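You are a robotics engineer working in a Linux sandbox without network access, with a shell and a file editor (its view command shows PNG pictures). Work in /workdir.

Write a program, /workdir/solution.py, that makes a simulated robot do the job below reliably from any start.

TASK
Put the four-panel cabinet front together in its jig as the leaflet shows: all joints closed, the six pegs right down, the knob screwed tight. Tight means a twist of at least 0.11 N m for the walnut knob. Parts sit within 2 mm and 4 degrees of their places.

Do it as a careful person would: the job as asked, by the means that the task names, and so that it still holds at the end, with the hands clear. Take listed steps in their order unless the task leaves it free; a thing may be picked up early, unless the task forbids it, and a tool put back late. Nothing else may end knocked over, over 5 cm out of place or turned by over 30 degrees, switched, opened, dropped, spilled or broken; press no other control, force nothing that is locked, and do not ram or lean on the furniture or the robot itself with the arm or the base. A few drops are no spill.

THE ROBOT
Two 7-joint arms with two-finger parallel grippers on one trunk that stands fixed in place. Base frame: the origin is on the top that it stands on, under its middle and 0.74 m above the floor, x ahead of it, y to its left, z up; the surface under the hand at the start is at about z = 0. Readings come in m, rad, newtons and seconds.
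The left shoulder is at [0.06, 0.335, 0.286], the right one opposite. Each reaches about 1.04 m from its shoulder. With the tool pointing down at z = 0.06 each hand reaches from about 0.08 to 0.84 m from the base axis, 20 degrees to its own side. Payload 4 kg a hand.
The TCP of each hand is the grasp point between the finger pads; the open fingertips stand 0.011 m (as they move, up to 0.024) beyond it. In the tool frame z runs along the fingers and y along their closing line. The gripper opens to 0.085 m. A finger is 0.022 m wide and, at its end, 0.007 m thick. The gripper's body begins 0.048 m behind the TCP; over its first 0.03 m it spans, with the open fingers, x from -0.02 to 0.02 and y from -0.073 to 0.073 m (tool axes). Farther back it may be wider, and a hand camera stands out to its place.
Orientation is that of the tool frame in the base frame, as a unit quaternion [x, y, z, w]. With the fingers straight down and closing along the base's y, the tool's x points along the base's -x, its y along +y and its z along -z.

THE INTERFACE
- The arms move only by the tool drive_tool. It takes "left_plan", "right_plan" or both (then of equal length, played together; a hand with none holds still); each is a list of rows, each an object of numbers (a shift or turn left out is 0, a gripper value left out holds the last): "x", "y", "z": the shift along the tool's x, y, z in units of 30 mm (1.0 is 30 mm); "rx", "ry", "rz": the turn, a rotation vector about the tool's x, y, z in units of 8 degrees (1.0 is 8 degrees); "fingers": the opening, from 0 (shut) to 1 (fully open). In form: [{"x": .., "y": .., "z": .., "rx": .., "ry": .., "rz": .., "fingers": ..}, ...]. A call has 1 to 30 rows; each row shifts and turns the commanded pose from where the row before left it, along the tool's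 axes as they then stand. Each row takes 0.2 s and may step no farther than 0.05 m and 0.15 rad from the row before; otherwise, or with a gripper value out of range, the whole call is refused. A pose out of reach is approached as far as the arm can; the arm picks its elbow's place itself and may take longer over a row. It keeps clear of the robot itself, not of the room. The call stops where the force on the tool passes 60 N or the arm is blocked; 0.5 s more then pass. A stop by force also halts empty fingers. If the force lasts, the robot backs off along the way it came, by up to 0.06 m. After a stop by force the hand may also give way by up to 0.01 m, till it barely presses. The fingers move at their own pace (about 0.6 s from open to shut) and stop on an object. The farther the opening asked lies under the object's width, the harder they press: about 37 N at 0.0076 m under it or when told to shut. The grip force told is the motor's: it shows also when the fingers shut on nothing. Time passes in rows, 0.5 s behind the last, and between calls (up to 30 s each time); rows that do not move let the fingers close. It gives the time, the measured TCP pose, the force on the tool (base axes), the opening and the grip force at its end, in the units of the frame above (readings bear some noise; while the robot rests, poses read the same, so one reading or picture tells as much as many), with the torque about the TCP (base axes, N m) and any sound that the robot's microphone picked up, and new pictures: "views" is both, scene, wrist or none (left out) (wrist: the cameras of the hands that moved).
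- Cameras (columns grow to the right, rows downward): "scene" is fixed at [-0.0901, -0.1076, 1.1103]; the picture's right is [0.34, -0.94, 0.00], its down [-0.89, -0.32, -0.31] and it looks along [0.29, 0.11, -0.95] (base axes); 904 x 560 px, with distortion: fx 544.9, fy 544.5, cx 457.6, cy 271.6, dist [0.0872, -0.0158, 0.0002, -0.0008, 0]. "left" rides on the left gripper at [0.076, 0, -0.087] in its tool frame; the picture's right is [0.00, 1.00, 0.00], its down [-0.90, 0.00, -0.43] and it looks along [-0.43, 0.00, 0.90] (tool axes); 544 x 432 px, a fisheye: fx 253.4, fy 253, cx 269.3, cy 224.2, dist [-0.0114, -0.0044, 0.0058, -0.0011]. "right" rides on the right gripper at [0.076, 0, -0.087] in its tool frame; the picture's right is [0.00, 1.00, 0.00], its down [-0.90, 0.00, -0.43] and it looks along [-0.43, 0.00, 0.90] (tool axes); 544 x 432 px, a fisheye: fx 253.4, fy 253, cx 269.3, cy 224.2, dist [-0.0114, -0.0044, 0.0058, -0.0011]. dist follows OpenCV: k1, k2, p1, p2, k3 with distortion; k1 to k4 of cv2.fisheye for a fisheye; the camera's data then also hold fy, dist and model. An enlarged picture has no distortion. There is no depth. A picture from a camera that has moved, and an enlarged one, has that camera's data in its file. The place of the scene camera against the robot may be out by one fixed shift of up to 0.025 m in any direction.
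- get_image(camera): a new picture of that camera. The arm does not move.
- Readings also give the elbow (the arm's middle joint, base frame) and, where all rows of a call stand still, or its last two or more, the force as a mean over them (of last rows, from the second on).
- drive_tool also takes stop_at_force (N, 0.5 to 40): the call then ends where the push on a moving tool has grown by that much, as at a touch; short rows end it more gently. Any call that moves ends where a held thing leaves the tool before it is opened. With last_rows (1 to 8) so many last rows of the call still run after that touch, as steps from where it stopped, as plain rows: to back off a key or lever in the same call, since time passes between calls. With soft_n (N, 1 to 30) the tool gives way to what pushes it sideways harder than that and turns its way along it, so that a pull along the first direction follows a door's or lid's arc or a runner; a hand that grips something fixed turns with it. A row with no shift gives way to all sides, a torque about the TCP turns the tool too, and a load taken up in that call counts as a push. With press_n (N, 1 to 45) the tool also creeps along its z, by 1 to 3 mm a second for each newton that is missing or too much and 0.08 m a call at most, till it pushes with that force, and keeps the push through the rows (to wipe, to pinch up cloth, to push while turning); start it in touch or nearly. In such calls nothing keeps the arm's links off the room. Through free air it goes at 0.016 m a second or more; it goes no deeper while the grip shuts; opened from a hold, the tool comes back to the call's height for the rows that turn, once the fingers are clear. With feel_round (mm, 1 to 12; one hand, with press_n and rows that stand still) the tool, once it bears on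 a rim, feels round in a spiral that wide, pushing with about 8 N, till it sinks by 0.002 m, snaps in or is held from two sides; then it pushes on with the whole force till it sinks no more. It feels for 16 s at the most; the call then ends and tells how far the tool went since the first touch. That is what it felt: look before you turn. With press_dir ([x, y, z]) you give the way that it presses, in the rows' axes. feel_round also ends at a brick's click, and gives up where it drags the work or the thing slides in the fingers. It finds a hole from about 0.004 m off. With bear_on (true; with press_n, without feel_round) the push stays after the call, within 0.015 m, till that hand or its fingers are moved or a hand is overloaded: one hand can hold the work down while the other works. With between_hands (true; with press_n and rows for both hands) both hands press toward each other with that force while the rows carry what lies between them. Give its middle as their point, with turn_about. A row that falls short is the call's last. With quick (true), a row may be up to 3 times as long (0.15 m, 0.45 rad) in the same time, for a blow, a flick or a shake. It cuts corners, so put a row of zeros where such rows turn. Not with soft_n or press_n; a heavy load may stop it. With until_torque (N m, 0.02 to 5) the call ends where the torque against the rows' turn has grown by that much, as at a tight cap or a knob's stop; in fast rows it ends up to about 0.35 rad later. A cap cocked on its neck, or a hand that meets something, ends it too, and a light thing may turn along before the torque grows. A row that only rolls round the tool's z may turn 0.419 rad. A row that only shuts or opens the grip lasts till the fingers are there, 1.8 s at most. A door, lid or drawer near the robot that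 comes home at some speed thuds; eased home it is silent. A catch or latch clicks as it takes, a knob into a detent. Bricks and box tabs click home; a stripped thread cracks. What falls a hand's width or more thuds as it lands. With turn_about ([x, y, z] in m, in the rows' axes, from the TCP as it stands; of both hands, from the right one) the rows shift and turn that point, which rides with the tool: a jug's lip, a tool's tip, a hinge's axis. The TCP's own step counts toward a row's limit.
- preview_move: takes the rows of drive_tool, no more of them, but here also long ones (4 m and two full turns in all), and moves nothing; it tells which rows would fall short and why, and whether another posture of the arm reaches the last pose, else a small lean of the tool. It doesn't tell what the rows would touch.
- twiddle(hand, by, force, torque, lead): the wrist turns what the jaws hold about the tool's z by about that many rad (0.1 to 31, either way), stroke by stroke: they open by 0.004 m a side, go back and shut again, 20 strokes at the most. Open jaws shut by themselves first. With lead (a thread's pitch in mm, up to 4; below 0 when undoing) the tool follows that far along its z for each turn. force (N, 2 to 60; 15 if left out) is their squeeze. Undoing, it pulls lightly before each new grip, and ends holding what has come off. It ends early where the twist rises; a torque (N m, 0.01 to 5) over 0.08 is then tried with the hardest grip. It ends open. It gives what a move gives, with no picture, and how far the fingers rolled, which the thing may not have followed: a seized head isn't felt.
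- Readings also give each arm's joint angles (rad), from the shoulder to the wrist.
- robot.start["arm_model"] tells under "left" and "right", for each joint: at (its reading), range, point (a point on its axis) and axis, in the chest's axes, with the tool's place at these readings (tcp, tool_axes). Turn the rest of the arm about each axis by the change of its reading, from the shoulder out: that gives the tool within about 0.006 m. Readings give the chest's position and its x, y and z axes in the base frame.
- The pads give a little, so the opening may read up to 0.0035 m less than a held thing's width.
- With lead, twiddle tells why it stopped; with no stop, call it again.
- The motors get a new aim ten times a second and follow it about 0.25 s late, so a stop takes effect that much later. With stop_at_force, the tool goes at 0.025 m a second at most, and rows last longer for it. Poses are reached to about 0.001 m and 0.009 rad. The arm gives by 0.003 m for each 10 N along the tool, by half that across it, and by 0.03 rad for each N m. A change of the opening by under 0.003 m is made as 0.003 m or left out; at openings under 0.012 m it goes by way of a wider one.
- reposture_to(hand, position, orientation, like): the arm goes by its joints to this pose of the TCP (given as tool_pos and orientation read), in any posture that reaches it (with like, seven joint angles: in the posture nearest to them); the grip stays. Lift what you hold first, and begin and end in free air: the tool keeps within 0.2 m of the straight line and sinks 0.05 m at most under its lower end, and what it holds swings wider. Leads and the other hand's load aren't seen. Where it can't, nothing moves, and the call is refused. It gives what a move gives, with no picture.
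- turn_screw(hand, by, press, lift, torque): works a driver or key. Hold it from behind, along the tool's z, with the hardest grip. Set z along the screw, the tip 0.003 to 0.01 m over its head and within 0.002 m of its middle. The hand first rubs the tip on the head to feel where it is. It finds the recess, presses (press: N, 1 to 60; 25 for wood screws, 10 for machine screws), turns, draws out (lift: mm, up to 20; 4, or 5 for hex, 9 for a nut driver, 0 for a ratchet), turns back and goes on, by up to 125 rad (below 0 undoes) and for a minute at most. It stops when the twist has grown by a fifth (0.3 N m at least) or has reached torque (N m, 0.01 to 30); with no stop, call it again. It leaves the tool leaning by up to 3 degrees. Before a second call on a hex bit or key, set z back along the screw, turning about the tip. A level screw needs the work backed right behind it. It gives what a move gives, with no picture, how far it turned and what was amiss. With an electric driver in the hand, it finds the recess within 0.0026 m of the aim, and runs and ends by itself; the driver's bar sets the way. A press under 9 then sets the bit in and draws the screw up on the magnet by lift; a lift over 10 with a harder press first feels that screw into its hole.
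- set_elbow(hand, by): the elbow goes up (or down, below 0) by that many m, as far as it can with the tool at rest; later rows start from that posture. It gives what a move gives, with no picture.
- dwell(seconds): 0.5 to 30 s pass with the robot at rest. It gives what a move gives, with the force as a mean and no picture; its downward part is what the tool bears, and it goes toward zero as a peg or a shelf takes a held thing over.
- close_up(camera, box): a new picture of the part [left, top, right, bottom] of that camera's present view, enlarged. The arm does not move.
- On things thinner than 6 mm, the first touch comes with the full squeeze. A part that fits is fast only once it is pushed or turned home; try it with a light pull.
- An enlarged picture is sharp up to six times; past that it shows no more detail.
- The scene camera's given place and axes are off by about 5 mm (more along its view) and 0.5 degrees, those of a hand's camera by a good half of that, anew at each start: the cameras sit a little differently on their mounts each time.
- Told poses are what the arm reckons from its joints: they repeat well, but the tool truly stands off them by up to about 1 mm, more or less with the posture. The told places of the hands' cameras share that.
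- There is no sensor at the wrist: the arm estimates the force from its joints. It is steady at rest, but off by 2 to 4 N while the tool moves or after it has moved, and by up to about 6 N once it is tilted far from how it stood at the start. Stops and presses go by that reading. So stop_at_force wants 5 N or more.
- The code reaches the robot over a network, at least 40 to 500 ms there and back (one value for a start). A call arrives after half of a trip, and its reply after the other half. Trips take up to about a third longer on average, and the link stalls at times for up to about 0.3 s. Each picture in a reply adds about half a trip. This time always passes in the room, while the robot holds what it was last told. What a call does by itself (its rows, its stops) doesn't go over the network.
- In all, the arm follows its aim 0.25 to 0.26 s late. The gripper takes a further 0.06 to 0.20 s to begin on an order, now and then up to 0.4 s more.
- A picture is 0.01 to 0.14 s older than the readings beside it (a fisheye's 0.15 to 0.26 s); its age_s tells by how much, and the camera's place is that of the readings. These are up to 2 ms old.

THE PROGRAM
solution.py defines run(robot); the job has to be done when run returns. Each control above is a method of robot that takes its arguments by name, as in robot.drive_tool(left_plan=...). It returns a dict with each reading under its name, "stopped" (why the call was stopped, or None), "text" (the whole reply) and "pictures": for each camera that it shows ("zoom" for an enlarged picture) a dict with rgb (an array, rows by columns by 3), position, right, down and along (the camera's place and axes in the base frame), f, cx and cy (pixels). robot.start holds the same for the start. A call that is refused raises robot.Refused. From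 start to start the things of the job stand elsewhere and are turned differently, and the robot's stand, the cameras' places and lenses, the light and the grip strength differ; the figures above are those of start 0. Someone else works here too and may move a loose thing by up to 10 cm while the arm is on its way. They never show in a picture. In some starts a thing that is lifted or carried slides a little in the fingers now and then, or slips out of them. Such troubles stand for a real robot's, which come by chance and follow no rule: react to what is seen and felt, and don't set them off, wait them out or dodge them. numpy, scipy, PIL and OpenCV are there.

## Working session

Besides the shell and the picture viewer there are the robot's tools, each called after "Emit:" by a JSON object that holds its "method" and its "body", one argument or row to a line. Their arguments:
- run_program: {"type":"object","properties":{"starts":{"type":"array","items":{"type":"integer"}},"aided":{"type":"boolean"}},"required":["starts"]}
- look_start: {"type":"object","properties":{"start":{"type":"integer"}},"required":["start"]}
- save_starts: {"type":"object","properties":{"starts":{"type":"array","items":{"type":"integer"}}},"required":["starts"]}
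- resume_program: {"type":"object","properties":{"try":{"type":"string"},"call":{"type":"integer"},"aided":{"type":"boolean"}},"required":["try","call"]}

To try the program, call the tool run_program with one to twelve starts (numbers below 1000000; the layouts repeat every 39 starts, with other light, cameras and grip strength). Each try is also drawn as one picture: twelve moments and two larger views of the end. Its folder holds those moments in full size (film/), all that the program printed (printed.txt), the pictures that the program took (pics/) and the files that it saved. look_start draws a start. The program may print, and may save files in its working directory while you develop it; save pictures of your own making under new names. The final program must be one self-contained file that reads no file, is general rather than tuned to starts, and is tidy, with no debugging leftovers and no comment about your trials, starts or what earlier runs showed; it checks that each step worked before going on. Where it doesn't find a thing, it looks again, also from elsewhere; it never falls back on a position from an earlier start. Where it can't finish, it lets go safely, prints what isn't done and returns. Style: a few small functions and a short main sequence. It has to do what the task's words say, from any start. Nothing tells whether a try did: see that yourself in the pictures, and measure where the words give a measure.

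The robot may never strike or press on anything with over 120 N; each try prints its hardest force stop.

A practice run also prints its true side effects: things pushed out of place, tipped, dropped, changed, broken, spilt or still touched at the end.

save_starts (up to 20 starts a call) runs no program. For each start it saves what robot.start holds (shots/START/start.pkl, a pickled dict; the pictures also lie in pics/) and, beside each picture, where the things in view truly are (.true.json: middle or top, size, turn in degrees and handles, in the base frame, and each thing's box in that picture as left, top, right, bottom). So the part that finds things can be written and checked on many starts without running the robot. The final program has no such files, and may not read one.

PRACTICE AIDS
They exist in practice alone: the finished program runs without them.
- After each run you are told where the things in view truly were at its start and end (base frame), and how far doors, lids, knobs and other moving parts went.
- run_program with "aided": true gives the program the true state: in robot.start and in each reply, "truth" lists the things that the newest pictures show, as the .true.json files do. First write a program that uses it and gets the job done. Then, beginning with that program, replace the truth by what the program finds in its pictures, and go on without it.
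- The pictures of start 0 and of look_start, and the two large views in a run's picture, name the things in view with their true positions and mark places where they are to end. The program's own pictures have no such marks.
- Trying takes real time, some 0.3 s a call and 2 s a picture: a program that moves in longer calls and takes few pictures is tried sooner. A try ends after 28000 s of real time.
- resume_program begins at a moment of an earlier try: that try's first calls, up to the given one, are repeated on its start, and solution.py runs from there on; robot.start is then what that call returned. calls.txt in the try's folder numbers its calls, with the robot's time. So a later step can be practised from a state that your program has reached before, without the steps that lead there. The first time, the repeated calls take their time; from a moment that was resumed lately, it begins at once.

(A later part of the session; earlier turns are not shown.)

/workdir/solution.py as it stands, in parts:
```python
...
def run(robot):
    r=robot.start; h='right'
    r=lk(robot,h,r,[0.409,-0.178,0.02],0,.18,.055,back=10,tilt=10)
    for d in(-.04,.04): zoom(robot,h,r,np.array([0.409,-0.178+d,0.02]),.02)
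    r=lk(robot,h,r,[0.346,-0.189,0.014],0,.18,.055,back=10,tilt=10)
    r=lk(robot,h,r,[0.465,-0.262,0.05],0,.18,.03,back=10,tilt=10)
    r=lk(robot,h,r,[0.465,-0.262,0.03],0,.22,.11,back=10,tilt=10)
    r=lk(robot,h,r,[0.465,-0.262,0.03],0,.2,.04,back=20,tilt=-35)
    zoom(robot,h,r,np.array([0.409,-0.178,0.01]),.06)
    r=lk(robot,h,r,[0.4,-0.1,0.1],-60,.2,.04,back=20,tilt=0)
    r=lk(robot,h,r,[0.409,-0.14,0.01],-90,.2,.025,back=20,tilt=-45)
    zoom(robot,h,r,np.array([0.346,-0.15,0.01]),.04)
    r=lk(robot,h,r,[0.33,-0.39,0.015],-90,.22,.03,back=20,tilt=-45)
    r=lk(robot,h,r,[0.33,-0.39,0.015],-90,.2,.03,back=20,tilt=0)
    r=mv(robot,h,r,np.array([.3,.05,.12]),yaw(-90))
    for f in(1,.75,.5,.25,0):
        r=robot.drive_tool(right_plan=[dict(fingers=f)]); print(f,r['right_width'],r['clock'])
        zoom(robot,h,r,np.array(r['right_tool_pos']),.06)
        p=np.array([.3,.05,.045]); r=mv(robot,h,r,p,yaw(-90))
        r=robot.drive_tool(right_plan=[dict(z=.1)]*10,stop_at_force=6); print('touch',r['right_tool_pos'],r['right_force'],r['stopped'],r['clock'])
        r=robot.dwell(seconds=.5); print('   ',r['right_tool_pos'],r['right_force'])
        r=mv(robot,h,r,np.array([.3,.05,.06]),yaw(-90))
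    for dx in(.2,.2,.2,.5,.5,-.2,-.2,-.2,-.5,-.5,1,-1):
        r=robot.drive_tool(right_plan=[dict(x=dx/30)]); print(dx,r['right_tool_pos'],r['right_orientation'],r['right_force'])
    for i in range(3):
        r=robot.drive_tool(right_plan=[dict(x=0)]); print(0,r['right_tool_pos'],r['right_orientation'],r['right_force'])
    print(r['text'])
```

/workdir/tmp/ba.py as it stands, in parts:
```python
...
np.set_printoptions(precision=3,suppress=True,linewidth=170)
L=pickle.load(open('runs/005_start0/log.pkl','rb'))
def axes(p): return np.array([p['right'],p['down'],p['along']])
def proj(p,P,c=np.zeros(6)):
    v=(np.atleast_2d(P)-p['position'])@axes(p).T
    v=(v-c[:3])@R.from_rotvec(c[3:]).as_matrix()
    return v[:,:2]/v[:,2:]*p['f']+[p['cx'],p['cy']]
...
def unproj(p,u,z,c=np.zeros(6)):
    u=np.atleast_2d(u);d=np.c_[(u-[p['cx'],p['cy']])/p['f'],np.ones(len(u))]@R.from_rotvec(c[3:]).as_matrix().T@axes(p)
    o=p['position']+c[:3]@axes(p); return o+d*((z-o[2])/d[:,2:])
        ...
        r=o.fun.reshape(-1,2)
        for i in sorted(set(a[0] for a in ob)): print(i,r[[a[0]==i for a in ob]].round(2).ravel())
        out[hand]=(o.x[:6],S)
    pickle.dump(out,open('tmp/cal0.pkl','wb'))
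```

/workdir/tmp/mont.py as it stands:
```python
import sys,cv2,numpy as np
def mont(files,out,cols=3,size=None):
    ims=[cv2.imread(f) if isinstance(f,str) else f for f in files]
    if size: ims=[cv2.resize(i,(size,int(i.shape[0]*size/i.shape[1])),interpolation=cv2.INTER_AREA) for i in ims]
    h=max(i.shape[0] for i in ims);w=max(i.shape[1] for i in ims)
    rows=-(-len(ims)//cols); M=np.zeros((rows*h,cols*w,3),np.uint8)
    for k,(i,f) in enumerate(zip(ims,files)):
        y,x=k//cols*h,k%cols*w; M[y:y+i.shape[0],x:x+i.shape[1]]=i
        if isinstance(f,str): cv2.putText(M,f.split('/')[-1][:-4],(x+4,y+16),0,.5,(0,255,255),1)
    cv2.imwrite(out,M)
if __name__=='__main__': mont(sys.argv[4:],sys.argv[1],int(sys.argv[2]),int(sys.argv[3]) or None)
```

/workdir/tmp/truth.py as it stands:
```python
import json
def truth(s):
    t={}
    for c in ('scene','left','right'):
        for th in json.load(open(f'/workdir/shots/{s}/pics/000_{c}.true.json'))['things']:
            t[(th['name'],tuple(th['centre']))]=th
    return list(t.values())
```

View /workdir/tmp/a.jpg

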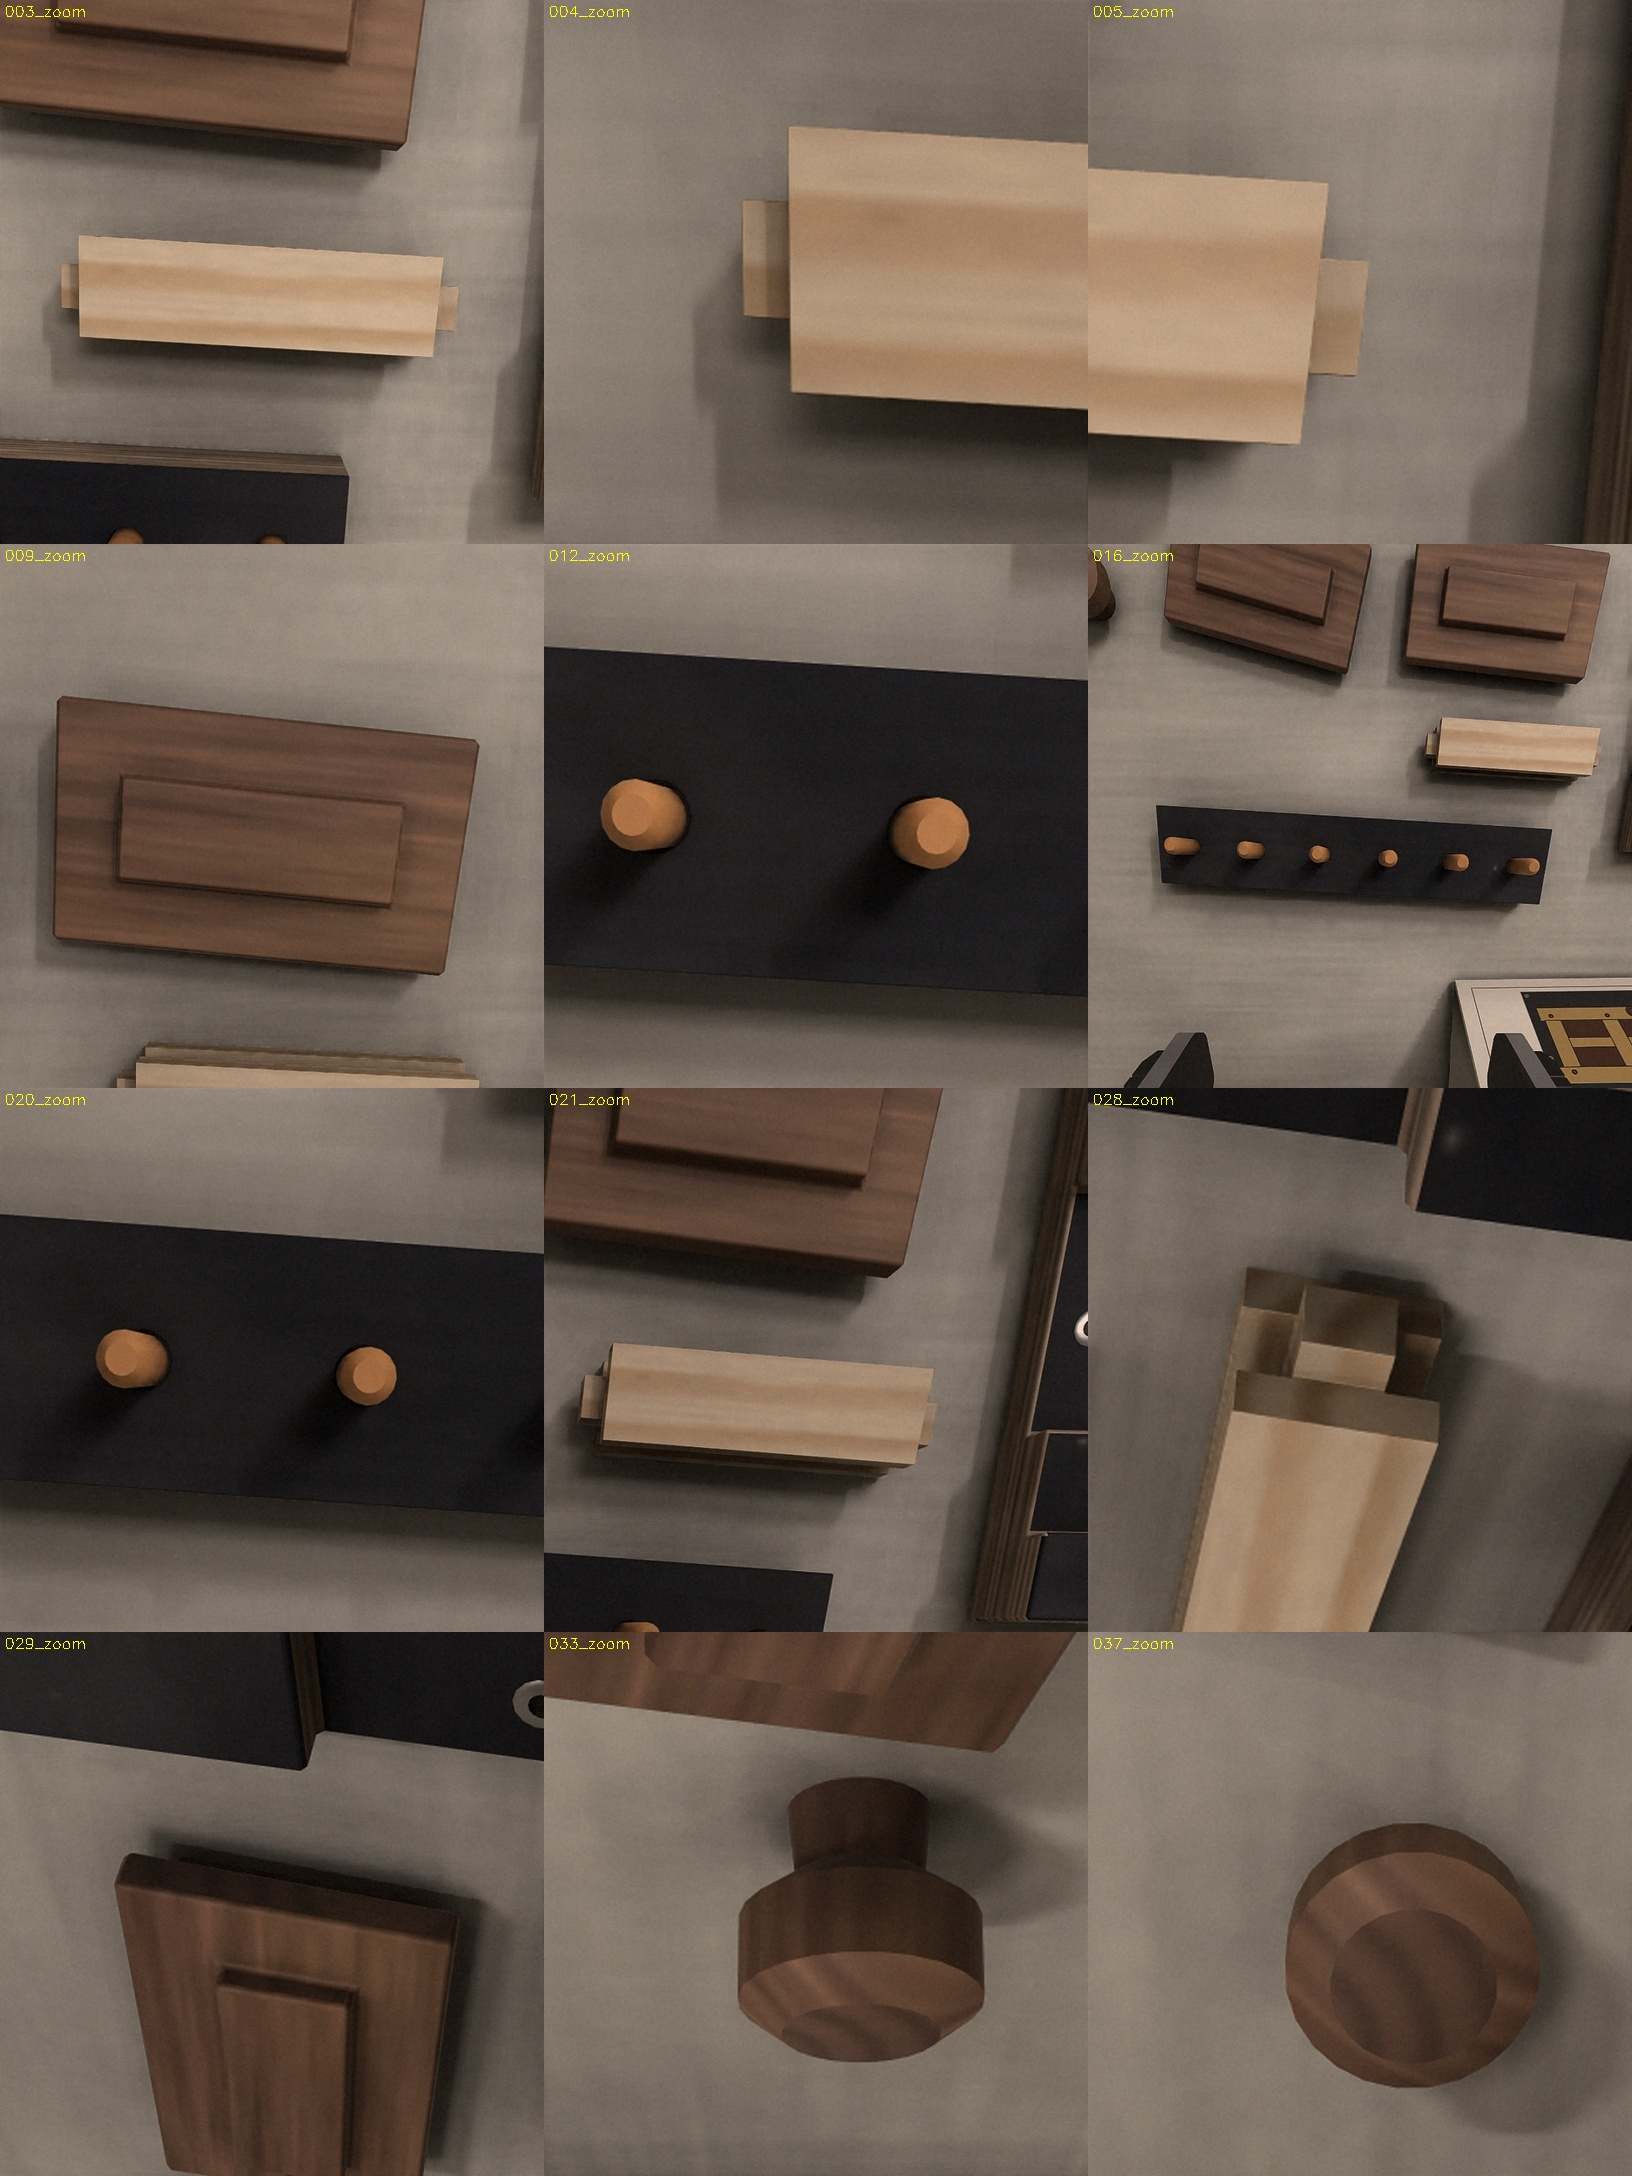

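View /workdir/tmp/b.jpg

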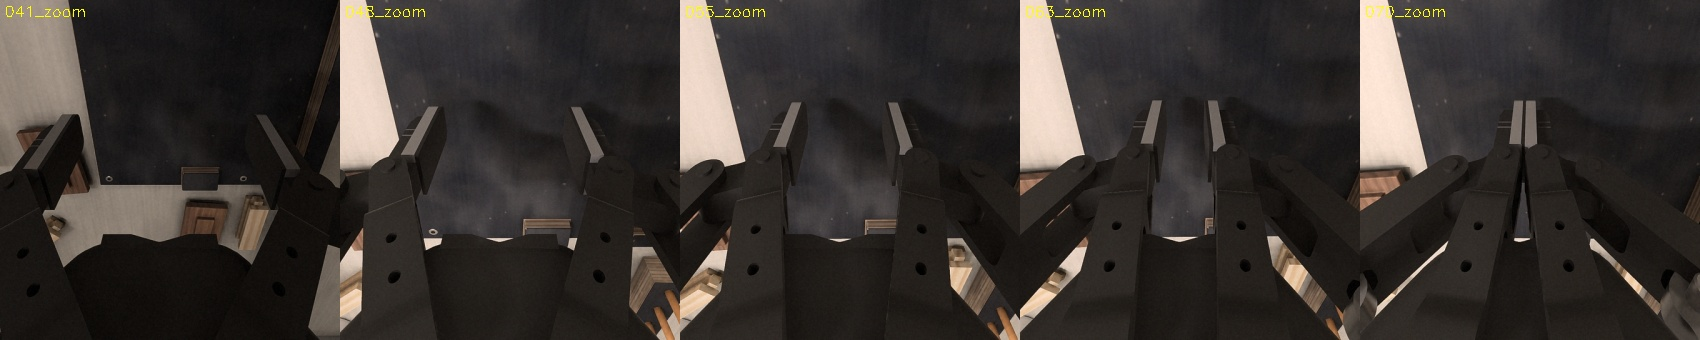

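```bash
cd /workdir; cat > tmp/o2.py <<'EOF'
import sys; sys.path.insert(0,'tmp')
from ba import *
cal=pickle.load(open('tmp/cal0.pkl','rb'));c=cal['right'][0]
L=pickle.load(open('runs/006_start0/log.pkl','rb'))
def sub(p,pts):
    g=cv2.cvtColor(p['rgb'],cv2.COLOR_RGB2GRAY)
    return cv2.cornerSubPix(g,np.array(pts,np.float32).reshape(-1,1,2),(4,4),(-1,-1),(3,30,.01)).reshape(-1,2)
D=lambda a,b:round(np.linalg.norm(a-b)*1000,2)
p=L[0]['pic'];P=unproj(p,sub(p,[[80,236],[443,257],[433,356],[79,337]]),.02,c);print('muntin',P*1000,[D(P[i],P[(i+1)%4]) for i in range(4)])
a=unproj(L[1]['pic'],sub(L[1]['pic'],[[789-544,127],[791-544,391]]),.02,c);b=unproj(L[2]['pic'],sub(L[2]['pic'],[[1328-1088,184],[1300-1088,443]]),.02,c);print(D(a[0],a[1]),D(b[0],b[1]),D(a[0],b[0]),D(a[1],b[1]))
a=unproj(L[1]['pic'],[[742-544,200],[743-544,316]],.014,c);b=unproj(L[2]['pic'],[[1368-1088,261],[1357-1088,376]],.014,c);print('stub',D(a[0],a[1]),D(b[0],b[1]),D(a[0],b[0]),D(a[1],b[1]))
p=L[3]['pic'];P=unproj(p,np.array([[57,696],[480,740],[444,975],[53,938]])-[0,544],.014,c);print('panel',[D(P[i],P[(i+1)%4]) for i in range(4)],P.mean(0)*1000)
P=unproj(p,np.array([[122,776],[403,803],[390,906],[119,881]])-[0,544],.019,c);print('field',[D(P[i],P[(i+1)%4]) for i in range(4)],P.mean(0)*1000)
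def tri(obs):
    A=np.zeros((3,3));b=np.zeros(3)
    for p,u in obs:
        o=unproj(p,u,0.5,c)[0];e=unproj(p,u,0,c)[0];d=(e-o)/np.linalg.norm(e-o);M=np.eye(3)-np.outer(d,d);A+=M;b+=M@o
    return np.linalg.solve(A,b)*1000
print([ (i,L[i]['P']) for i in range(13)])
# heights along a vertical edge: point on the ray nearest the vertical through xy
def height(p,u,xy):
    zs=np.arange(-.005,.06,.00005);d=[np.linalg.norm(unproj(p,u,z,c)[0,:2]-xy) for z in zs];return round(zs[np.argmin(d)]*1000,2),round(min(d)*1000,2)
p=L[9]['pic'];o=np.array([1088,1088]);top=unproj(p,np.array([1232,1410])-o,.02,c)[0,:2]
print('muntin edge',[height(p,np.array(u)-o,top) for u in([1236,1370],[1242,1307],[1248,1268])])
p=L[10]['pic'];o=np.array([0,1632]);top=unproj(p,np.array([222,1988])-o,.019,c)[0,:2]
print('field edge',height(p,np.array([226,1968])-o,top));top=unproj(p,np.array([125,1883])-o,.014,c)[0,:2];print('tongue',height(p,np.array([131,1853])-o,top))
K=tri([(L[11]['pic'],np.array([862-544,2033-1632])),(L[12]['pic'],np.array([1414-1088,1985-1632]))]);print('knob top',K)
p=L[11]['pic'];o=np.array([544,1632])
for nm,l,r in(('top',[782,2033],[942,2033]),('rim',[739,1995],[984,1995]),('rim low',[740,1912],[983,1912]),('foot',[788,1805],[930,1805])):
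    m=(np.array(l)+r)/2-o;z=height(p,m,K[:2]/1000)[0]/1000;P=unproj(p,np.array([l,r])-o,z,c);print(nm,z,D(P[0],P[1]))
p=L[5]['pic'];o=np.array([1088,544])
for z in(.025,.028,.03):
  P=unproj(p,np.array([[1156,805],[1552,829],[1539,904],[1162,882]])-o,z,c);print('rack',z,[D(P[i],P[(i+1)%4]) for i in range(4)],P.mean(0)*1000)
P=unproj(p,np.array([[1170,845],[1244,850],[1318,854],[1389,858],[1461,862],[1533,866]])-o,.05,c);print(P*1000,P.mean(0)*1000)
L4=pickle.load(open('runs/005_start0/log.pkl','rb'));c=cal['left'][0]
p=L4[25]['pic'];o=np.array([544,0]);a=unproj(p,np.array([[622,351],[964,351]])-o,.02,c);b=unproj(p,np.array([[702,165],[884,165],[746,256],[842,256],[794,211],[794,301]])-o,.014,c);print(a*1000,b*1000)
p=L4[24]['pic'];top=unproj(p,[93,418],.02,c)[0,:2];print('rail edge',[height(p,u,top) for u in([93,370],[97,290],[98,243])])
top=unproj(p,[343,278],.014,c)[0,:2];print('tenon',height(p,[341,206],top))
EOF
python3 tmp/o2.py
```

```text
muntin [[ 396.189 -218.361   20.   ]
 [ 401.617 -137.091   20.   ]
 [ 423.454 -138.496   20.   ]
 [ 418.143 -219.873   20.   ]] [np.float64(81.45), np.float64(21.88), np.float64(81.55), np.float64(22.01)]
21.93 21.89 81.48 81.53
stub 9.91 9.98 92.67 92.98
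panel [np.float64(92.3), np.float64(52.1), np.float64(92.18), np.float64(52.03)] [ 347.013 -189.157   14.   ]
field [np.float64(60.97), np.float64(22.12), np.float64(60.83), np.float64(22.09)] [ 347.11 -189.24   19.  ]
[(0, array([ 0.409, -0.178,  0.02 ])), (1, array([ 0.409, -0.218,  0.02 ])), (2, array([ 0.409, -0.138,  0.02 ])), (3, array([ 0.346, -0.189,  0.014])), (4, array([ 0.465, -0.262,  0.05 ])), (5, array([ 0.465, -0.262,  0.03 ])), (6, array([ 0.465, -0.262,  0.03 ])), (7, array([ 0.409, -0.178,  0.01 ])), (8, array([ 0.4, -0.1,  0.1])), (9, array([ 0.409, -0.14 ,  0.01 ])), (10, array([ 0.346, -0.15 ,  0.01 ])), (11, array([ 0.33 , -0.39 ,  0.015])), (12, array([ 0.33 , -0.39 ,  0.015]))]
muntin edge [(np.float64(14.65), np.float64(0.04)), (np.float64(5.9), np.float64(0.05)), (np.float64(0.25), np.float64(0.31))]
field edge (np.float64(14.95), np.float64(0.23))
tongue (np.float64(8.1), np.float64(0.57))
knob top [ 339.083 -394.397   29.675]
top 0.02965 18.02
rim 0.02505 27.78
rim low 0.0147 27.99
foot 0.0009 16.69
rack 0.025 [np.float64(209.17), np.float64(39.71), np.float64(208.95), np.float64(39.39)] [ 465.047 -262.284   25.   ]
rack 0.028 [np.float64(206.42), np.float64(39.19), np.float64(206.2), np.float64(38.87)] [ 465.066 -262.245   28.   ]
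rack 0.03 [np.float64(204.58), np.float64(38.84), np.float64(204.37), np.float64(38.52)] [ 465.079 -262.219   30.   ]
[[ 459.688 -349.673   50.   ]
 [ 462.152 -314.634   50.   ]
 [ 464.176 -279.291   50.   ]
 [ 466.205 -245.146   50.   ]
 [ 468.252 -210.28    50.   ]
 [ 470.312 -175.17    50.   ]] [ 465.131 -262.366   50.   ]
[[409.551 491.709  20.   ]
 [377.658 491.827  20.   ]] [[402.628 471.476  14.   ]
 [384.675 471.536  14.   ]
 [398.242 480.824  14.   ]
 [388.884 480.857  14.   ]
 [393.559 476.253  14.   ]
 [393.568 485.375  14.   ]]
rail edge [(np.float64(14.75), np.float64(0.17)), (np.float64(5.7), np.float64(0.06)), (np.float64(0.25), np.float64(0.11))]
tenon (np.float64(6.45), np.float64(0.05))
```

```bash
cd /workdir
cat > tmp/o3.py <<'EOF'
import sys; sys.path.insert(0,'tmp')
import pickle,numpy as np,cv2
from truth import truth
from mont import mont
def fproj(p,P):
    v=(P-p['position'])@np.array([p['right'],p['down'],p['along']]).T
    r=np.hypot(v[:,0],v[:,1]);th=np.arctan2(r,v[:,2]);k=p['dist'];td=th*(1+k[0]*th**2+k[1]*th**4+k[2]*th**6+k[3]*th**8)
    return np.c_[p['cx']+p['f']*v[:,0]/r*td,p['cy']+p['fy']*v[:,1]/r*td]
if __name__=='__main__':
  ims=[]
  for s in range(0,39,2):
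    d=pickle.load(open(f'shots/{s}/start.pkl','rb'))
    Y,X=np.meshgrid(np.arange(.9,-1.0,-.004),np.arange(1,-.1,-.004))
    o=[]
    for h in('left','right'):
        u=fproj(d['pictures'][h],np.c_[X.ravel(),Y.ravel(),0*X.ravel()]).astype(np.float32).reshape(*X.shape,2)
        o.append(cv2.remap(d['pictures'][h]['rgb'],u[...,0],u[...,1],1))
    mid=(d['left_tool_pos'][1]+d['right_tool_pos'][1])/2
    im=np.where((Y>mid)[...,None],o[0],o[1])[...,::-1].copy()
    for y in np.arange(-.9,.9,.1): cv2.putText(im,'%d'%round(y*10),(int((.9-y)/.004)-6,272),0,.3,(0,255,255));im[::8,int((.9-y)/.004)]=(0,255,255)
    for x in np.arange(0,1,.1): cv2.putText(im,'%d'%round(x*10),(0,int((1-x)/.004)),0,.3,(0,255,255))
    cv2.putText(im,str(s),(15,20),0,.6,(0,255,255),2);ims.append(im)
  mont(ims,'tmp/a.jpg',4)
EOF
python3 tmp/o3.py
```

```text
(no output)
```

View /workdir/tmp/a.jpg

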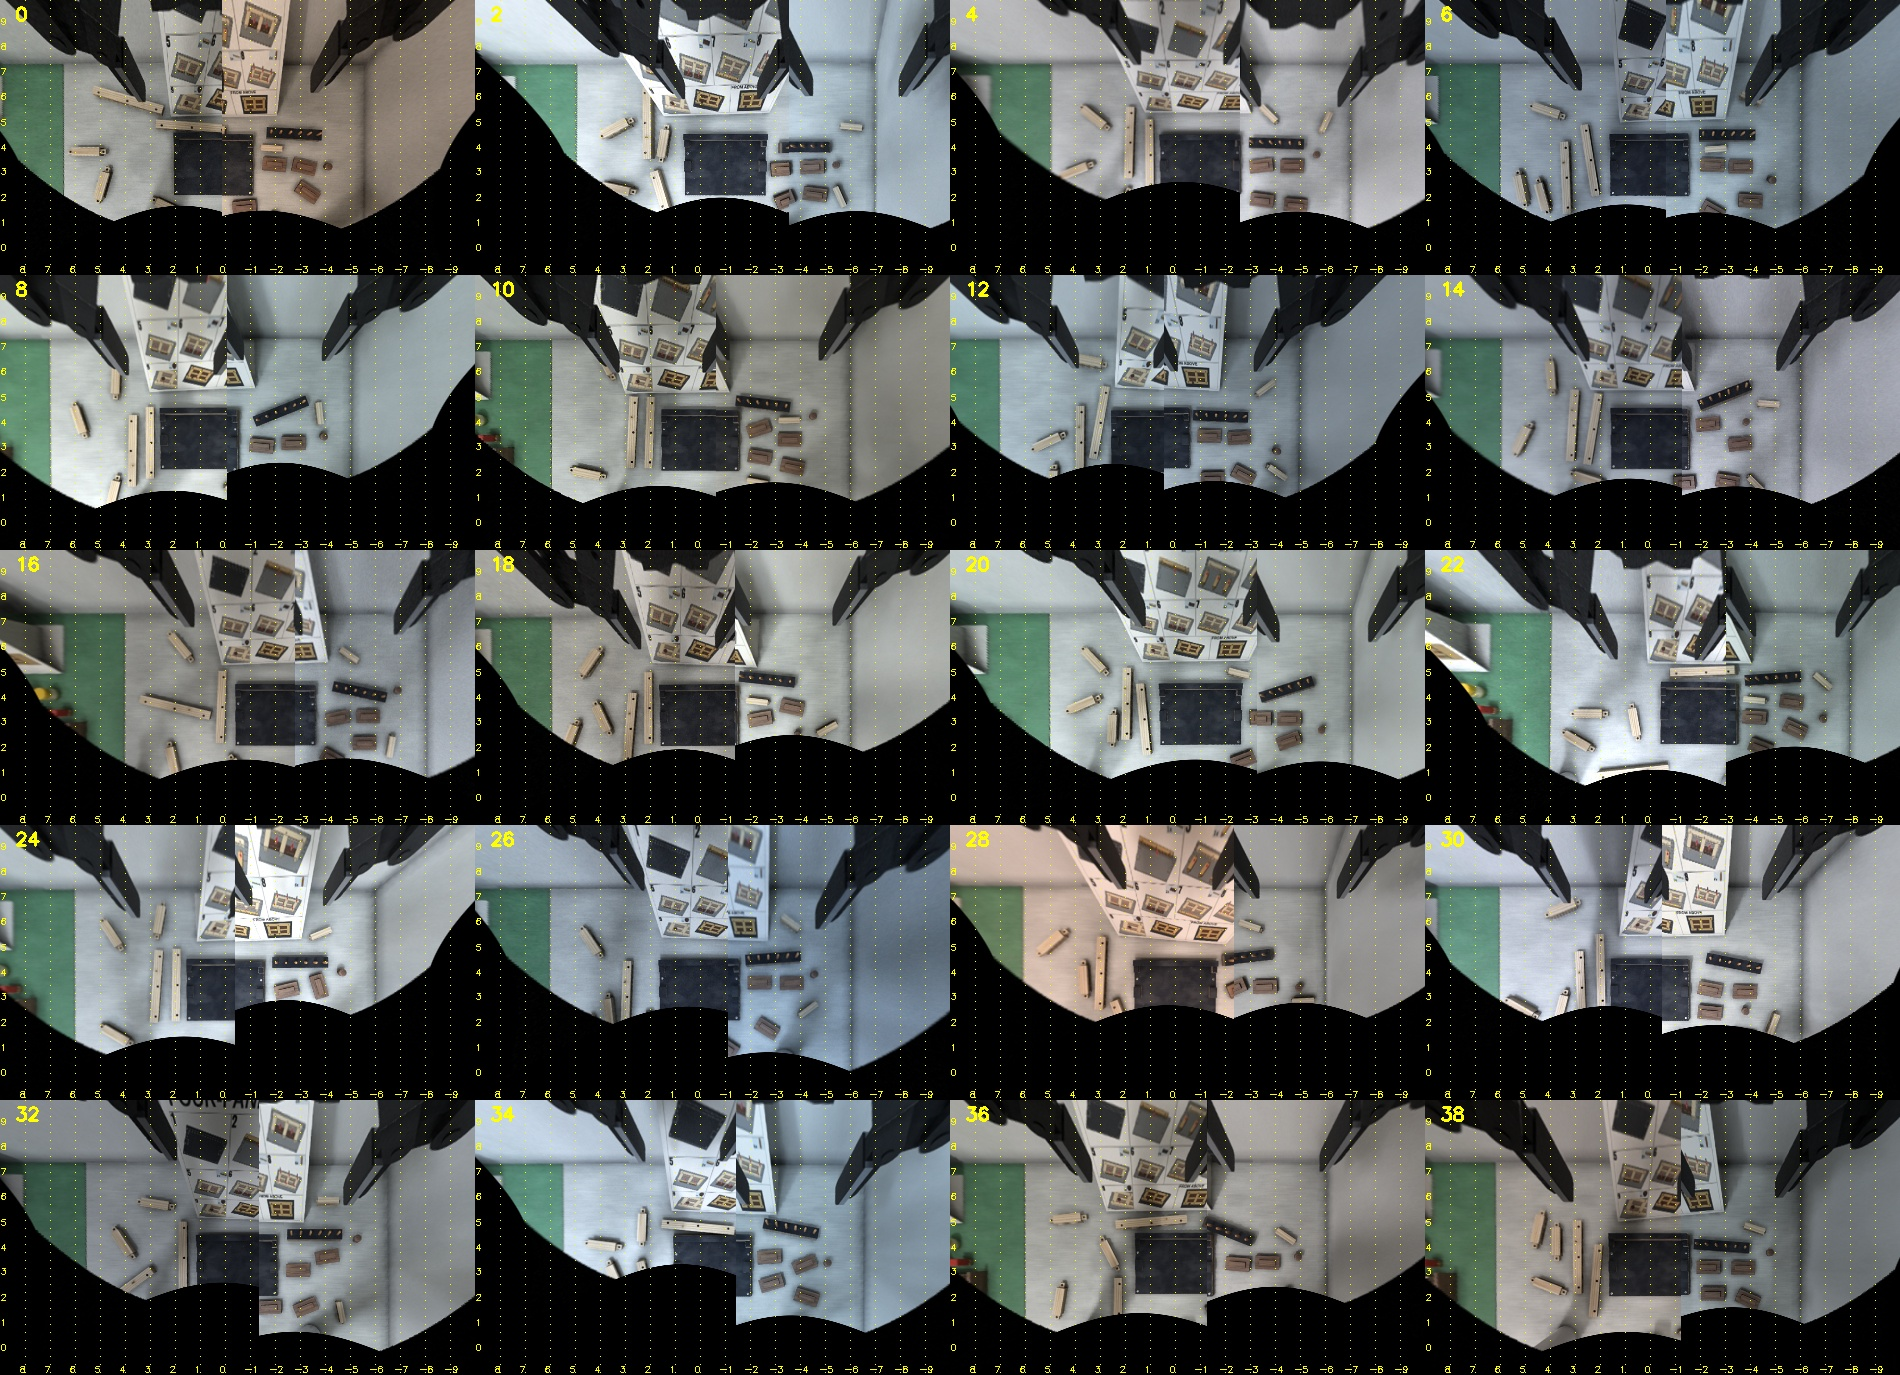

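```bash
cd /workdir
cat > tmp/iktest.py <<'EOF'
import pickle,numpy as np,cv2,re,ast
from scipy.spatial.transform import Rotation as R
np.set_printoptions(precision=3,suppress=True,linewidth=170)
st=pickle.load(open('shots/0/start.pkl','rb'));m=st['arm_model']['right']
def fk(q):
    Rm=np.eye(3);t=np.zeros(3);A=[];P=[]
    for a,p,d in zip(m['axis'],m['point'],np.array(q)-m['at']):
        a=np.array(a)/np.linalg.norm(a);A.append(Rm@a);P.append(Rm@p+t); Rj=cv2.Rodrigues(a*d)[0]
        t=t+Rm@(p-Rj@p); Rm=Rm@Rj
    tcp=Rm@m['tcp']+t;A=np.array(A)
    return tcp, Rm@np.array(m['tool_axes']).T, np.vstack([np.cross(A,tcp-np.array(P)).T,A.T])
Q=[st['right_joint angles']]
for l in open('runs/006_start0/printed.txt'):
    if l.startswith('mv'): Q.append(ast.literal_eval(re.findall(r'\[[^\]]*\]',l)[3]))
Q=np.array(Q)
for a,b in zip(Q[:12],Q[1:13]):
    p0,M0,_=fk(a);p1,M1,_=fk(b);rv=R.from_matrix(M1@M0.T).as_rotvec();q=a.copy()
    for s in np.linspace(0,1,40):
        for it in range(2):
            p,M,J=fk(q);e=np.r_[p0+(p1-p0)*s-p,R.from_matrix(R.from_rotvec(rv*s).as_matrix()@M0@M.T).as_rotvec()]
            q+=np.linalg.pinv(J)@e
    print(b,q-b)
EOF
python3 tmp/iktest.py
```

```text
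[-0.035  0.74  -0.571  1.648  0.353  1.033  2.491] [ 0.007 -0.003  0.012  0.    -0.009 -0.002  0.008]
[-0.073  0.646 -0.599  1.88   0.344  0.895  2.443] [ 0.004 -0.002  0.007  0.    -0.005 -0.001  0.005]
[-0.19   0.759 -0.562  1.475  0.358  1.199  2.707] [-0.007  0.004 -0.014 -0.     0.01   0.003 -0.008]
[-0.201  0.731 -0.576  1.456  0.342  1.239  2.717] [ 0.001 -0.     0.002  0.    -0.001 -0.     0.001]
[-0.445  1.009 -1.278  1.44   0.85   1.506  2.314] [ 0.258 -0.295  0.696  0.011 -0.505 -0.261  0.398]
[-0.141  0.599 -1.101  1.77   0.588  1.145  0.946] [-0.001  0.001 -0.003 -0.     0.002  0.001 -0.002]
[ 0.532  0.89  -0.644  1.489  0.761  1.522  0.323] [-0.007  0.005 -0.015 -0.     0.009  0.007 -0.007]
[ 0.34   0.756 -0.545  2.128  0.874  1.271  0.01 ] [ 0.011 -0.005  0.016  0.    -0.006 -0.009  0.008]
[-1.004  0.447 -0.99   2.292  0.613  0.686  1.138] [ 0.059 -0.039  0.093  0.002 -0.072 -0.031  0.081]
[ 0.511  0.695 -0.77   1.752  0.583  0.937  0.044] [-0.008  0.006 -0.016 -0.     0.013  0.006 -0.011]
[ 0.571  0.817 -0.681  1.812  0.71   0.777 -0.063] [ 0.009 -0.006  0.016  0.    -0.015 -0.007  0.012]
[ 0.559  0.787 -0.695  1.813  0.688  0.798 -0.037] [-0.004  0.003 -0.007 -0.     0.006  0.003 -0.005]
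```

```bash
cd /workdir
python3 - <<'EOF'
import sys; sys.path.insert(0,'tmp')
from truth import truth
import numpy as np
for s in range(39):
    o=[]
    for t in truth(s):
        if t['name']=='draw peg': continue
        c=np.array(t['centre'][:2]);b=np.array([.06,.33*np.sign(c[1])]);d=c-b;r=np.linalg.norm(d)
        a=np.radians(t['yaw']+(90 if 'rail' in t['name'] else 0));u=np.array([np.cos(a),np.sin(a)])
        if r<.17: o.append('%s r%.0f along%.0f across%.0f'%(t['name'].split()[-1],r*1000,abs(d@u)*1000,abs(u[0]*d[1]-u[1]*d[0])*1000))
        if r>.17 and r<.25: o.append(t['name'].split()[-1][0])
    print(s,'; '.join(o))
EOF
```

```text
0 rail r155 along42 across150; bar r137 along129 across45; p
1 s; p; panel r154 along98 across119
2 s; r; panel r147 along64 across133; p
3 s; s; r; b; p
4 r; panel r143 along2 across143; p
5 r; rail r129 along95 across88; p; p
6 s; r; panel r134 along123 across53; panel r158 along53 across149
7 r; panel r134 along66 across116; panel r137 along10 across137
8 s; rail r133 along42 across126; p; panel r120 along54 across108
9 rail r136 along114 across74; r; panel r121 along117 across34; p
10 rail r147 along146 across18; r; bar r159 along120 across104; p; p
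11 panel r161 along153 across51
12 r; bar r166 along28 across164; p; panel r149 along115 across95
13 r; panel r162 along104 across124; panel r139 along2 across139
14 rail r151 along39 across146; p; bar r141 along15 across141; panel r121 along42 across113
15 r; panel r126 along112 across57; p
16 rail r168 along75 across151; panel r144 along24 across142
17 bar r139 along101 across96; p
18 s; panel r137 along39 across131; panel r117 along41 across109
19 s; b; panel r164 along55 across154
20 r; panel r121 along27 across118; b; p
21 r; panel r163 along144 across77; b; p
22 r; p
23 r; panel r139 along133 across39; panel r151 along30 across148
24 rail r152 along144 across47; p; b; panel r120 along12 across119
25 rail r145 along68 across128; p; p
26 stile r166 along28 across163; rail r143 along124 across72; r; p; b; panel r148 along127 across76
27 rail r111 along77 across80; p; panel r164 along44 across158
28 s; rail r134 along59 across120; p; panel r160 along51 across152
29 p; bar r132 along128 across33; p
30 r; b; p; b; panel r110 along27 across106
31 stile r142 along102 across98; r; p; p
32 s; r; p; bar r158 along75 across139; panel r120 along33 across115
33 r; b; panel r144 along74 across124; p
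34 s; r; p; bar r158 along152 across44; p
35 stile r141 along81 across116; r; r; p; panel r121 along33 across116
36 stile r137 along93 across101; r; b; p; panel r96 along23 across94
37 stile r153 along49 across145; rail r167 along167 across8; p; panel r97 along27 across94
38 r; b; p; panel r159 along4 across159
```

```bash
cd /workdir
python3 - <<'EOF'
import sys,json; sys.path.insert(0,'tmp')
import numpy as np,pickle
np.set_printoptions(precision=4,suppress=True)
from scipy.spatial.transform import Rotation as R
p=json.load(open('runs/003_start0/pics/002_zoom.json'))
def ray(u): return np.array([(u[0]-p['cx'])/p['f'],(u[1]-p['cy'])/p['f'],1])@np.array([p['right'],p['down'],p['along']])
o=np.array(p['position'])
def hit(u,ax,v): d=ray(u); return o+d*(v-o[ax])/d[ax]
a=hit([141,377],2,0);b=hit([708,545],2,0);print(a,b,hit([879,111],1,b[1]))
p=json.load(open('runs/003_start0/pics/007_zoom.json'));print([hit(u,2,.012) for u in([158,362],[568,505],[242,173],[639,305])])
for f in('005','006'):
  A=[]
  for e in pickle.load(open(f'runs/{f}_start0/log.pkl','rb')):
    h=e['hand'];T=R.from_quat(e['r'][h+'_orientation']).as_matrix();pp=e['pic']
    A.append(np.r_[h=='left',T.T@(pp['position']-e['r'][h+'_tool_pos']),T.T@pp['right'],T.T@pp['along']])
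  A=np.array(A)
  for k in(0,1):
    if (A[:,0]==k).any(): print(A[A[:,0]==k].mean(0),A[A[:,0]==k].std(0))
EOF
```

```text
[0.5631 0.2294 0.    ] [ 0.5722 -0.1972  0.    ] [ 0.7557 -0.1972  0.2321]
[array([0.2617, 0.2068, 0.012 ]), array([ 0.2603, -0.0907,  0.012 ]), array([0.4162, 0.2062, 0.012 ]), array([ 0.4153, -0.0912,  0.012 ])]
[ 0.      0.0767  0.0001 -0.0868 -0.      1.     -0.0005 -0.4304  0.0004
  0.9026] [0.     0.0006 0.0007 0.0001 0.0007 0.     0.0012 0.0014 0.0012 0.0007]
[ 1.      0.0762 -0.0002 -0.087   0.0004  1.      0.0001 -0.43    0.0001
  0.9028] [0.     0.0014 0.0012 0.0006 0.001  0.     0.0016 0.001  0.0012 0.0005]
[ 0.      0.0758  0.0003 -0.0869 -0.0005  1.      0.001  -0.4309 -0.0012
  0.9024] [0.     0.0003 0.0006 0.0002 0.0007 0.     0.0012 0.0007 0.0012 0.0004]
```

```bash
cd /workdir; python3 - <<'EOF'
import numpy as np,pickle
np.set_printoptions(precision=1,suppress=True,linewidth=160)
from scipy.spatial.transform import Rotation as R
a=np.radians(25.47);M=np.array([[0,1,0],[-np.cos(a),0,-np.sin(a)],[-np.sin(a),0,np.cos(a)]])
for f in('005','006'):
  for e in pickle.load(open(f'runs/{f}_start0/log.pkl','rb')):
    h=e['hand'];T=R.from_quat(e['r'][h+'_orientation']).as_matrix();pp=e['pic']
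    Tc=np.array([pp['right'],pp['down'],pp['along']]).T@M
    print(h[0],(pp['position']-Tc@[.0762,0,-.087]-e['r'][h+'_tool_pos'])*1000,R.from_matrix(Tc@T.T).as_rotvec()*1000,np.array(e['r'][h+'_force']))
EOF
```

```text
r [ 0.5 -0.4 -0.1] [-1.5 -1.2 -0.2] [ 0.  -2.3 -0.9]
r [ 0.8 -0.2 -0. ] [-1.8 -0.9  0.6] [ 0.6 -1.7 -1.8]
r [ 1.  -0.5 -0.2] [-1.5  0.8  0.2] [ 1.4 -0.3 -0.3]
r [ 1.2 -0.4 -0.1] [-1.6  0.4 -0.4] [ 1.8 -0.4 -2.8]
r [ 1.  -0.3 -0.1] [-1.5  0.6 -0.6] [ 0.9 -2.5  0.7]
r [ 1.  -0.3 -0.3] [-0.7  1.8 -0.6] [-0.8 -4.  -0.9]
r [ 0.9 -0.6 -0.4] [-1.7  1.   1.2] [-0.7 -0.7  0.3]
r [ 0.9 -0.8 -0.3] [-3.2 -0.8 -0.8] [ 0.9 -1.5 -0.2]
r [ 1.2 -0.4 -0. ] [-1.8  0.3  0.4] [ 0.7 -0.4  0.6]
r [ 1.2 -0.3 -0.1] [-2.7 -0.6  0.4] [ 1.7 -1.9  0.8]
r [ 0.8 -0.2 -0.3] [-1.  -0.3 -0.4] [ 0.3 -1.5 -1.8]
r [ 1.  -0.2 -0.2] [-2.8  0.6 -0.5] [ 0.7 -1.8 -0.8]
l [1.6 0.1 0.4] [-1.1  1.2 -0.7] [-0.1  0.3  0.4]
l [1.8 0.1 0.2] [-2.6  0.5  0.9] [ 0.3 -2.4 -0.2]
l [ 1.7 -0.   0.1] [-0.8  0.9 -0.5] [-0.4 -0.9  1.2]
l [ 2.1 -0.1  0.4] [-1.5  0.7 -0. ] [ 0.  -2.6  1.9]
l [1.7 0.  0.6] [-2.4  0.2  0. ] [-2.2 -1.1 -1.2]
l [ 2.  -0.1  0.5] [-1.8 -1.8 -0. ] [-1.8 -3.5  0.6]
l [ 1.7 -0.1  0.4] [-2.3 -1.2 -0.1] [-1.3 -1.   1.1]
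l [1.8 0.1 0.4] [-2.4 -1.2 -0.3] [-1.7 -1.9 -0.2]
l [1.8 0.2 0.4] [-1.1 -0.3 -0.5] [-0.7 -1.6 -0.4]
l [1.8 0.  0.4] [-0.8  1.3 -0.7] [-0.3 -2.6 -0.3]
l [1.8 0.  0.4] [-0.4 -0.6 -0.1] [-0.3 -2.7 -1.4]
l [ 2.  -0.1  0.2] [-0.6  0.3 -0.5] [ 0.1 -1.2  0.7]
l [1.7 0.6 0.3] [-1.5 -0.3 -0.2] [-1.8 -3.8 -0.7]
l [ 1.7 -0.2  0.6] [-0.9 -0.9  2. ] [ 0.4 -2.3 -0.2]
l [1.9 0.1 0.5] [-3.   0.5 -0.1] [-0.9 -1.7  1.4]
l [1.9 0.1 0.5] [-3.   0.5 -0.1] [-1.  -1.9  1.4]
l [1.9 0.1 0.5] [-3.   0.5 -0.1] [-1.  -1.9  1.4]
l [1.9 0.1 0.5] [-3.   0.5 -0.1] [-1.  -1.9  1.4]
r [ 0.6 -0.6 -0.2] [-1.5  0.2  0.4] [-0.8 -1.1  0.2]
r [ 0.6 -0.6 -0.2] [-1.4  0.3  0.4] [-0.8 -1.1  0.2]
r [ 0.6 -0.6 -0.2] [-1.4  0.3  0.4] [-0.8 -1.1  0.2]
r [ 0.7 -0.7 -0.1] [-2.9 -0.   0. ] [-0.1  0.  -0.8]
r [ 0.8 -0.4 -0.1] [-0.1 -0.6 -0.9] [-1.3 -2.3 -1.3]
r [ 0.9 -0.2 -0. ] [-2.  -1.  -1.4] [ 0.9 -1.3 -1.8]
r [ 0.7 -0.4 -0.5] [-2.8 -0.2 -0.6] [ 1.8 -1.1 -0.4]
r [ 0.7 -0.4 -0.5] [-2.8 -0.1 -0.6] [ 1.8 -1.1 -0.4]
r [ 1.  -0.5  0.2] [-1.3  1.  -1.4] [ 0.1 -1.1  0.4]
r [ 0.8 -0.2 -0. ] [-1.3 -0.  -0.3] [-0.7 -0.5 -0.3]
r [ 0.8 -0.2 -0.1] [-1.4  0.  -0.3] [-0.7 -0.5 -0.3]
r [ 1.  -0.4  0.3] [-1.5  0.7 -1.4] [-0.4 -1.5 -0.4]
r [ 0.7 -0.3  0. ] [-1.4  0.2  0.2] [ 1.4 -0.3  2. ]
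r [ 0.8 -0.2  0.1] [-1.9 -0.2 -1.2] [ 0.4 -1.8 -1.4]
r [ 0.8 -0.3  0.1] [-1.3 -0.1  1.2] [-0.8 -0.4  0.5]
r [ 0.9 -0.4  0. ] [-1.7 -1.8 -0. ] [ 0.8  0.1 -2.2]
r [ 0.9 -0.1  0.1] [-1.7  0.9 -1.4] [-1.2  1.6 -0.5]
r [ 0.8 -0.1  0.1] [-2.4  1.4 -1.4] [ 0.3 -1.  -1.2]
```

```bash
cd /workdir; python3 - <<'EOF'
s=open('tmp/ba.py').read()
s=s.replace("def axes(p)","""a=np.radians(25.47);MM=np.array([[0,1,0],[-np.cos(a),0,-np.sin(a)],[-np.sin(a),0,np.cos(a)]])
for e in L:
    h=e['hand'];T=R.from_quat(e['r'][h+'_orientation']).as_matrix()
    e['pic']['position']=e['r'][h+'_tool_pos']+T@[.0762,0,-.087];e['pic']['right'],e['pic']['down'],e['pic']['along']=MM@T.T
def axes(p)""").replace("for i in sorted(set(a[0] for a in ob)): print","if 0: print").replace('cal0','cal1')
open('tmp/ba2.py','w').write(s)
EOF
python3 tmp/ba2.py
```

```text
[[ 0.232 -0.098  0.012]
 [ 0.234  0.194  0.012]
 [ 0.384 -0.1    0.012]
 [ 0.385  0.195  0.012]]
96
right [ 2.765  1.34  -3.885] [-0.16   0.257  0.223] rms 0.3234710906838209
[[232.674 -94.135  12.75 ]
 [235.127 200.621  13.174]
 [386.237 -95.605  12.289]
 [388.456 199.377  12.577]]
[np.float64(294.77), np.float64(294.99), np.float64(153.57), np.float64(153.33)]
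left [ 2.988 -0.493 -1.061] [0.01  0.027 0.316] rms 0.32583575020833194
[[235.135 -93.859  13.663]
 [235.456 199.411  13.167]
 [387.647 -94.34   13.511]
 [388.063 199.002  13.123]]
[np.float64(293.27), np.float64(293.34), np.float64(152.51), np.float64(152.61)]
```

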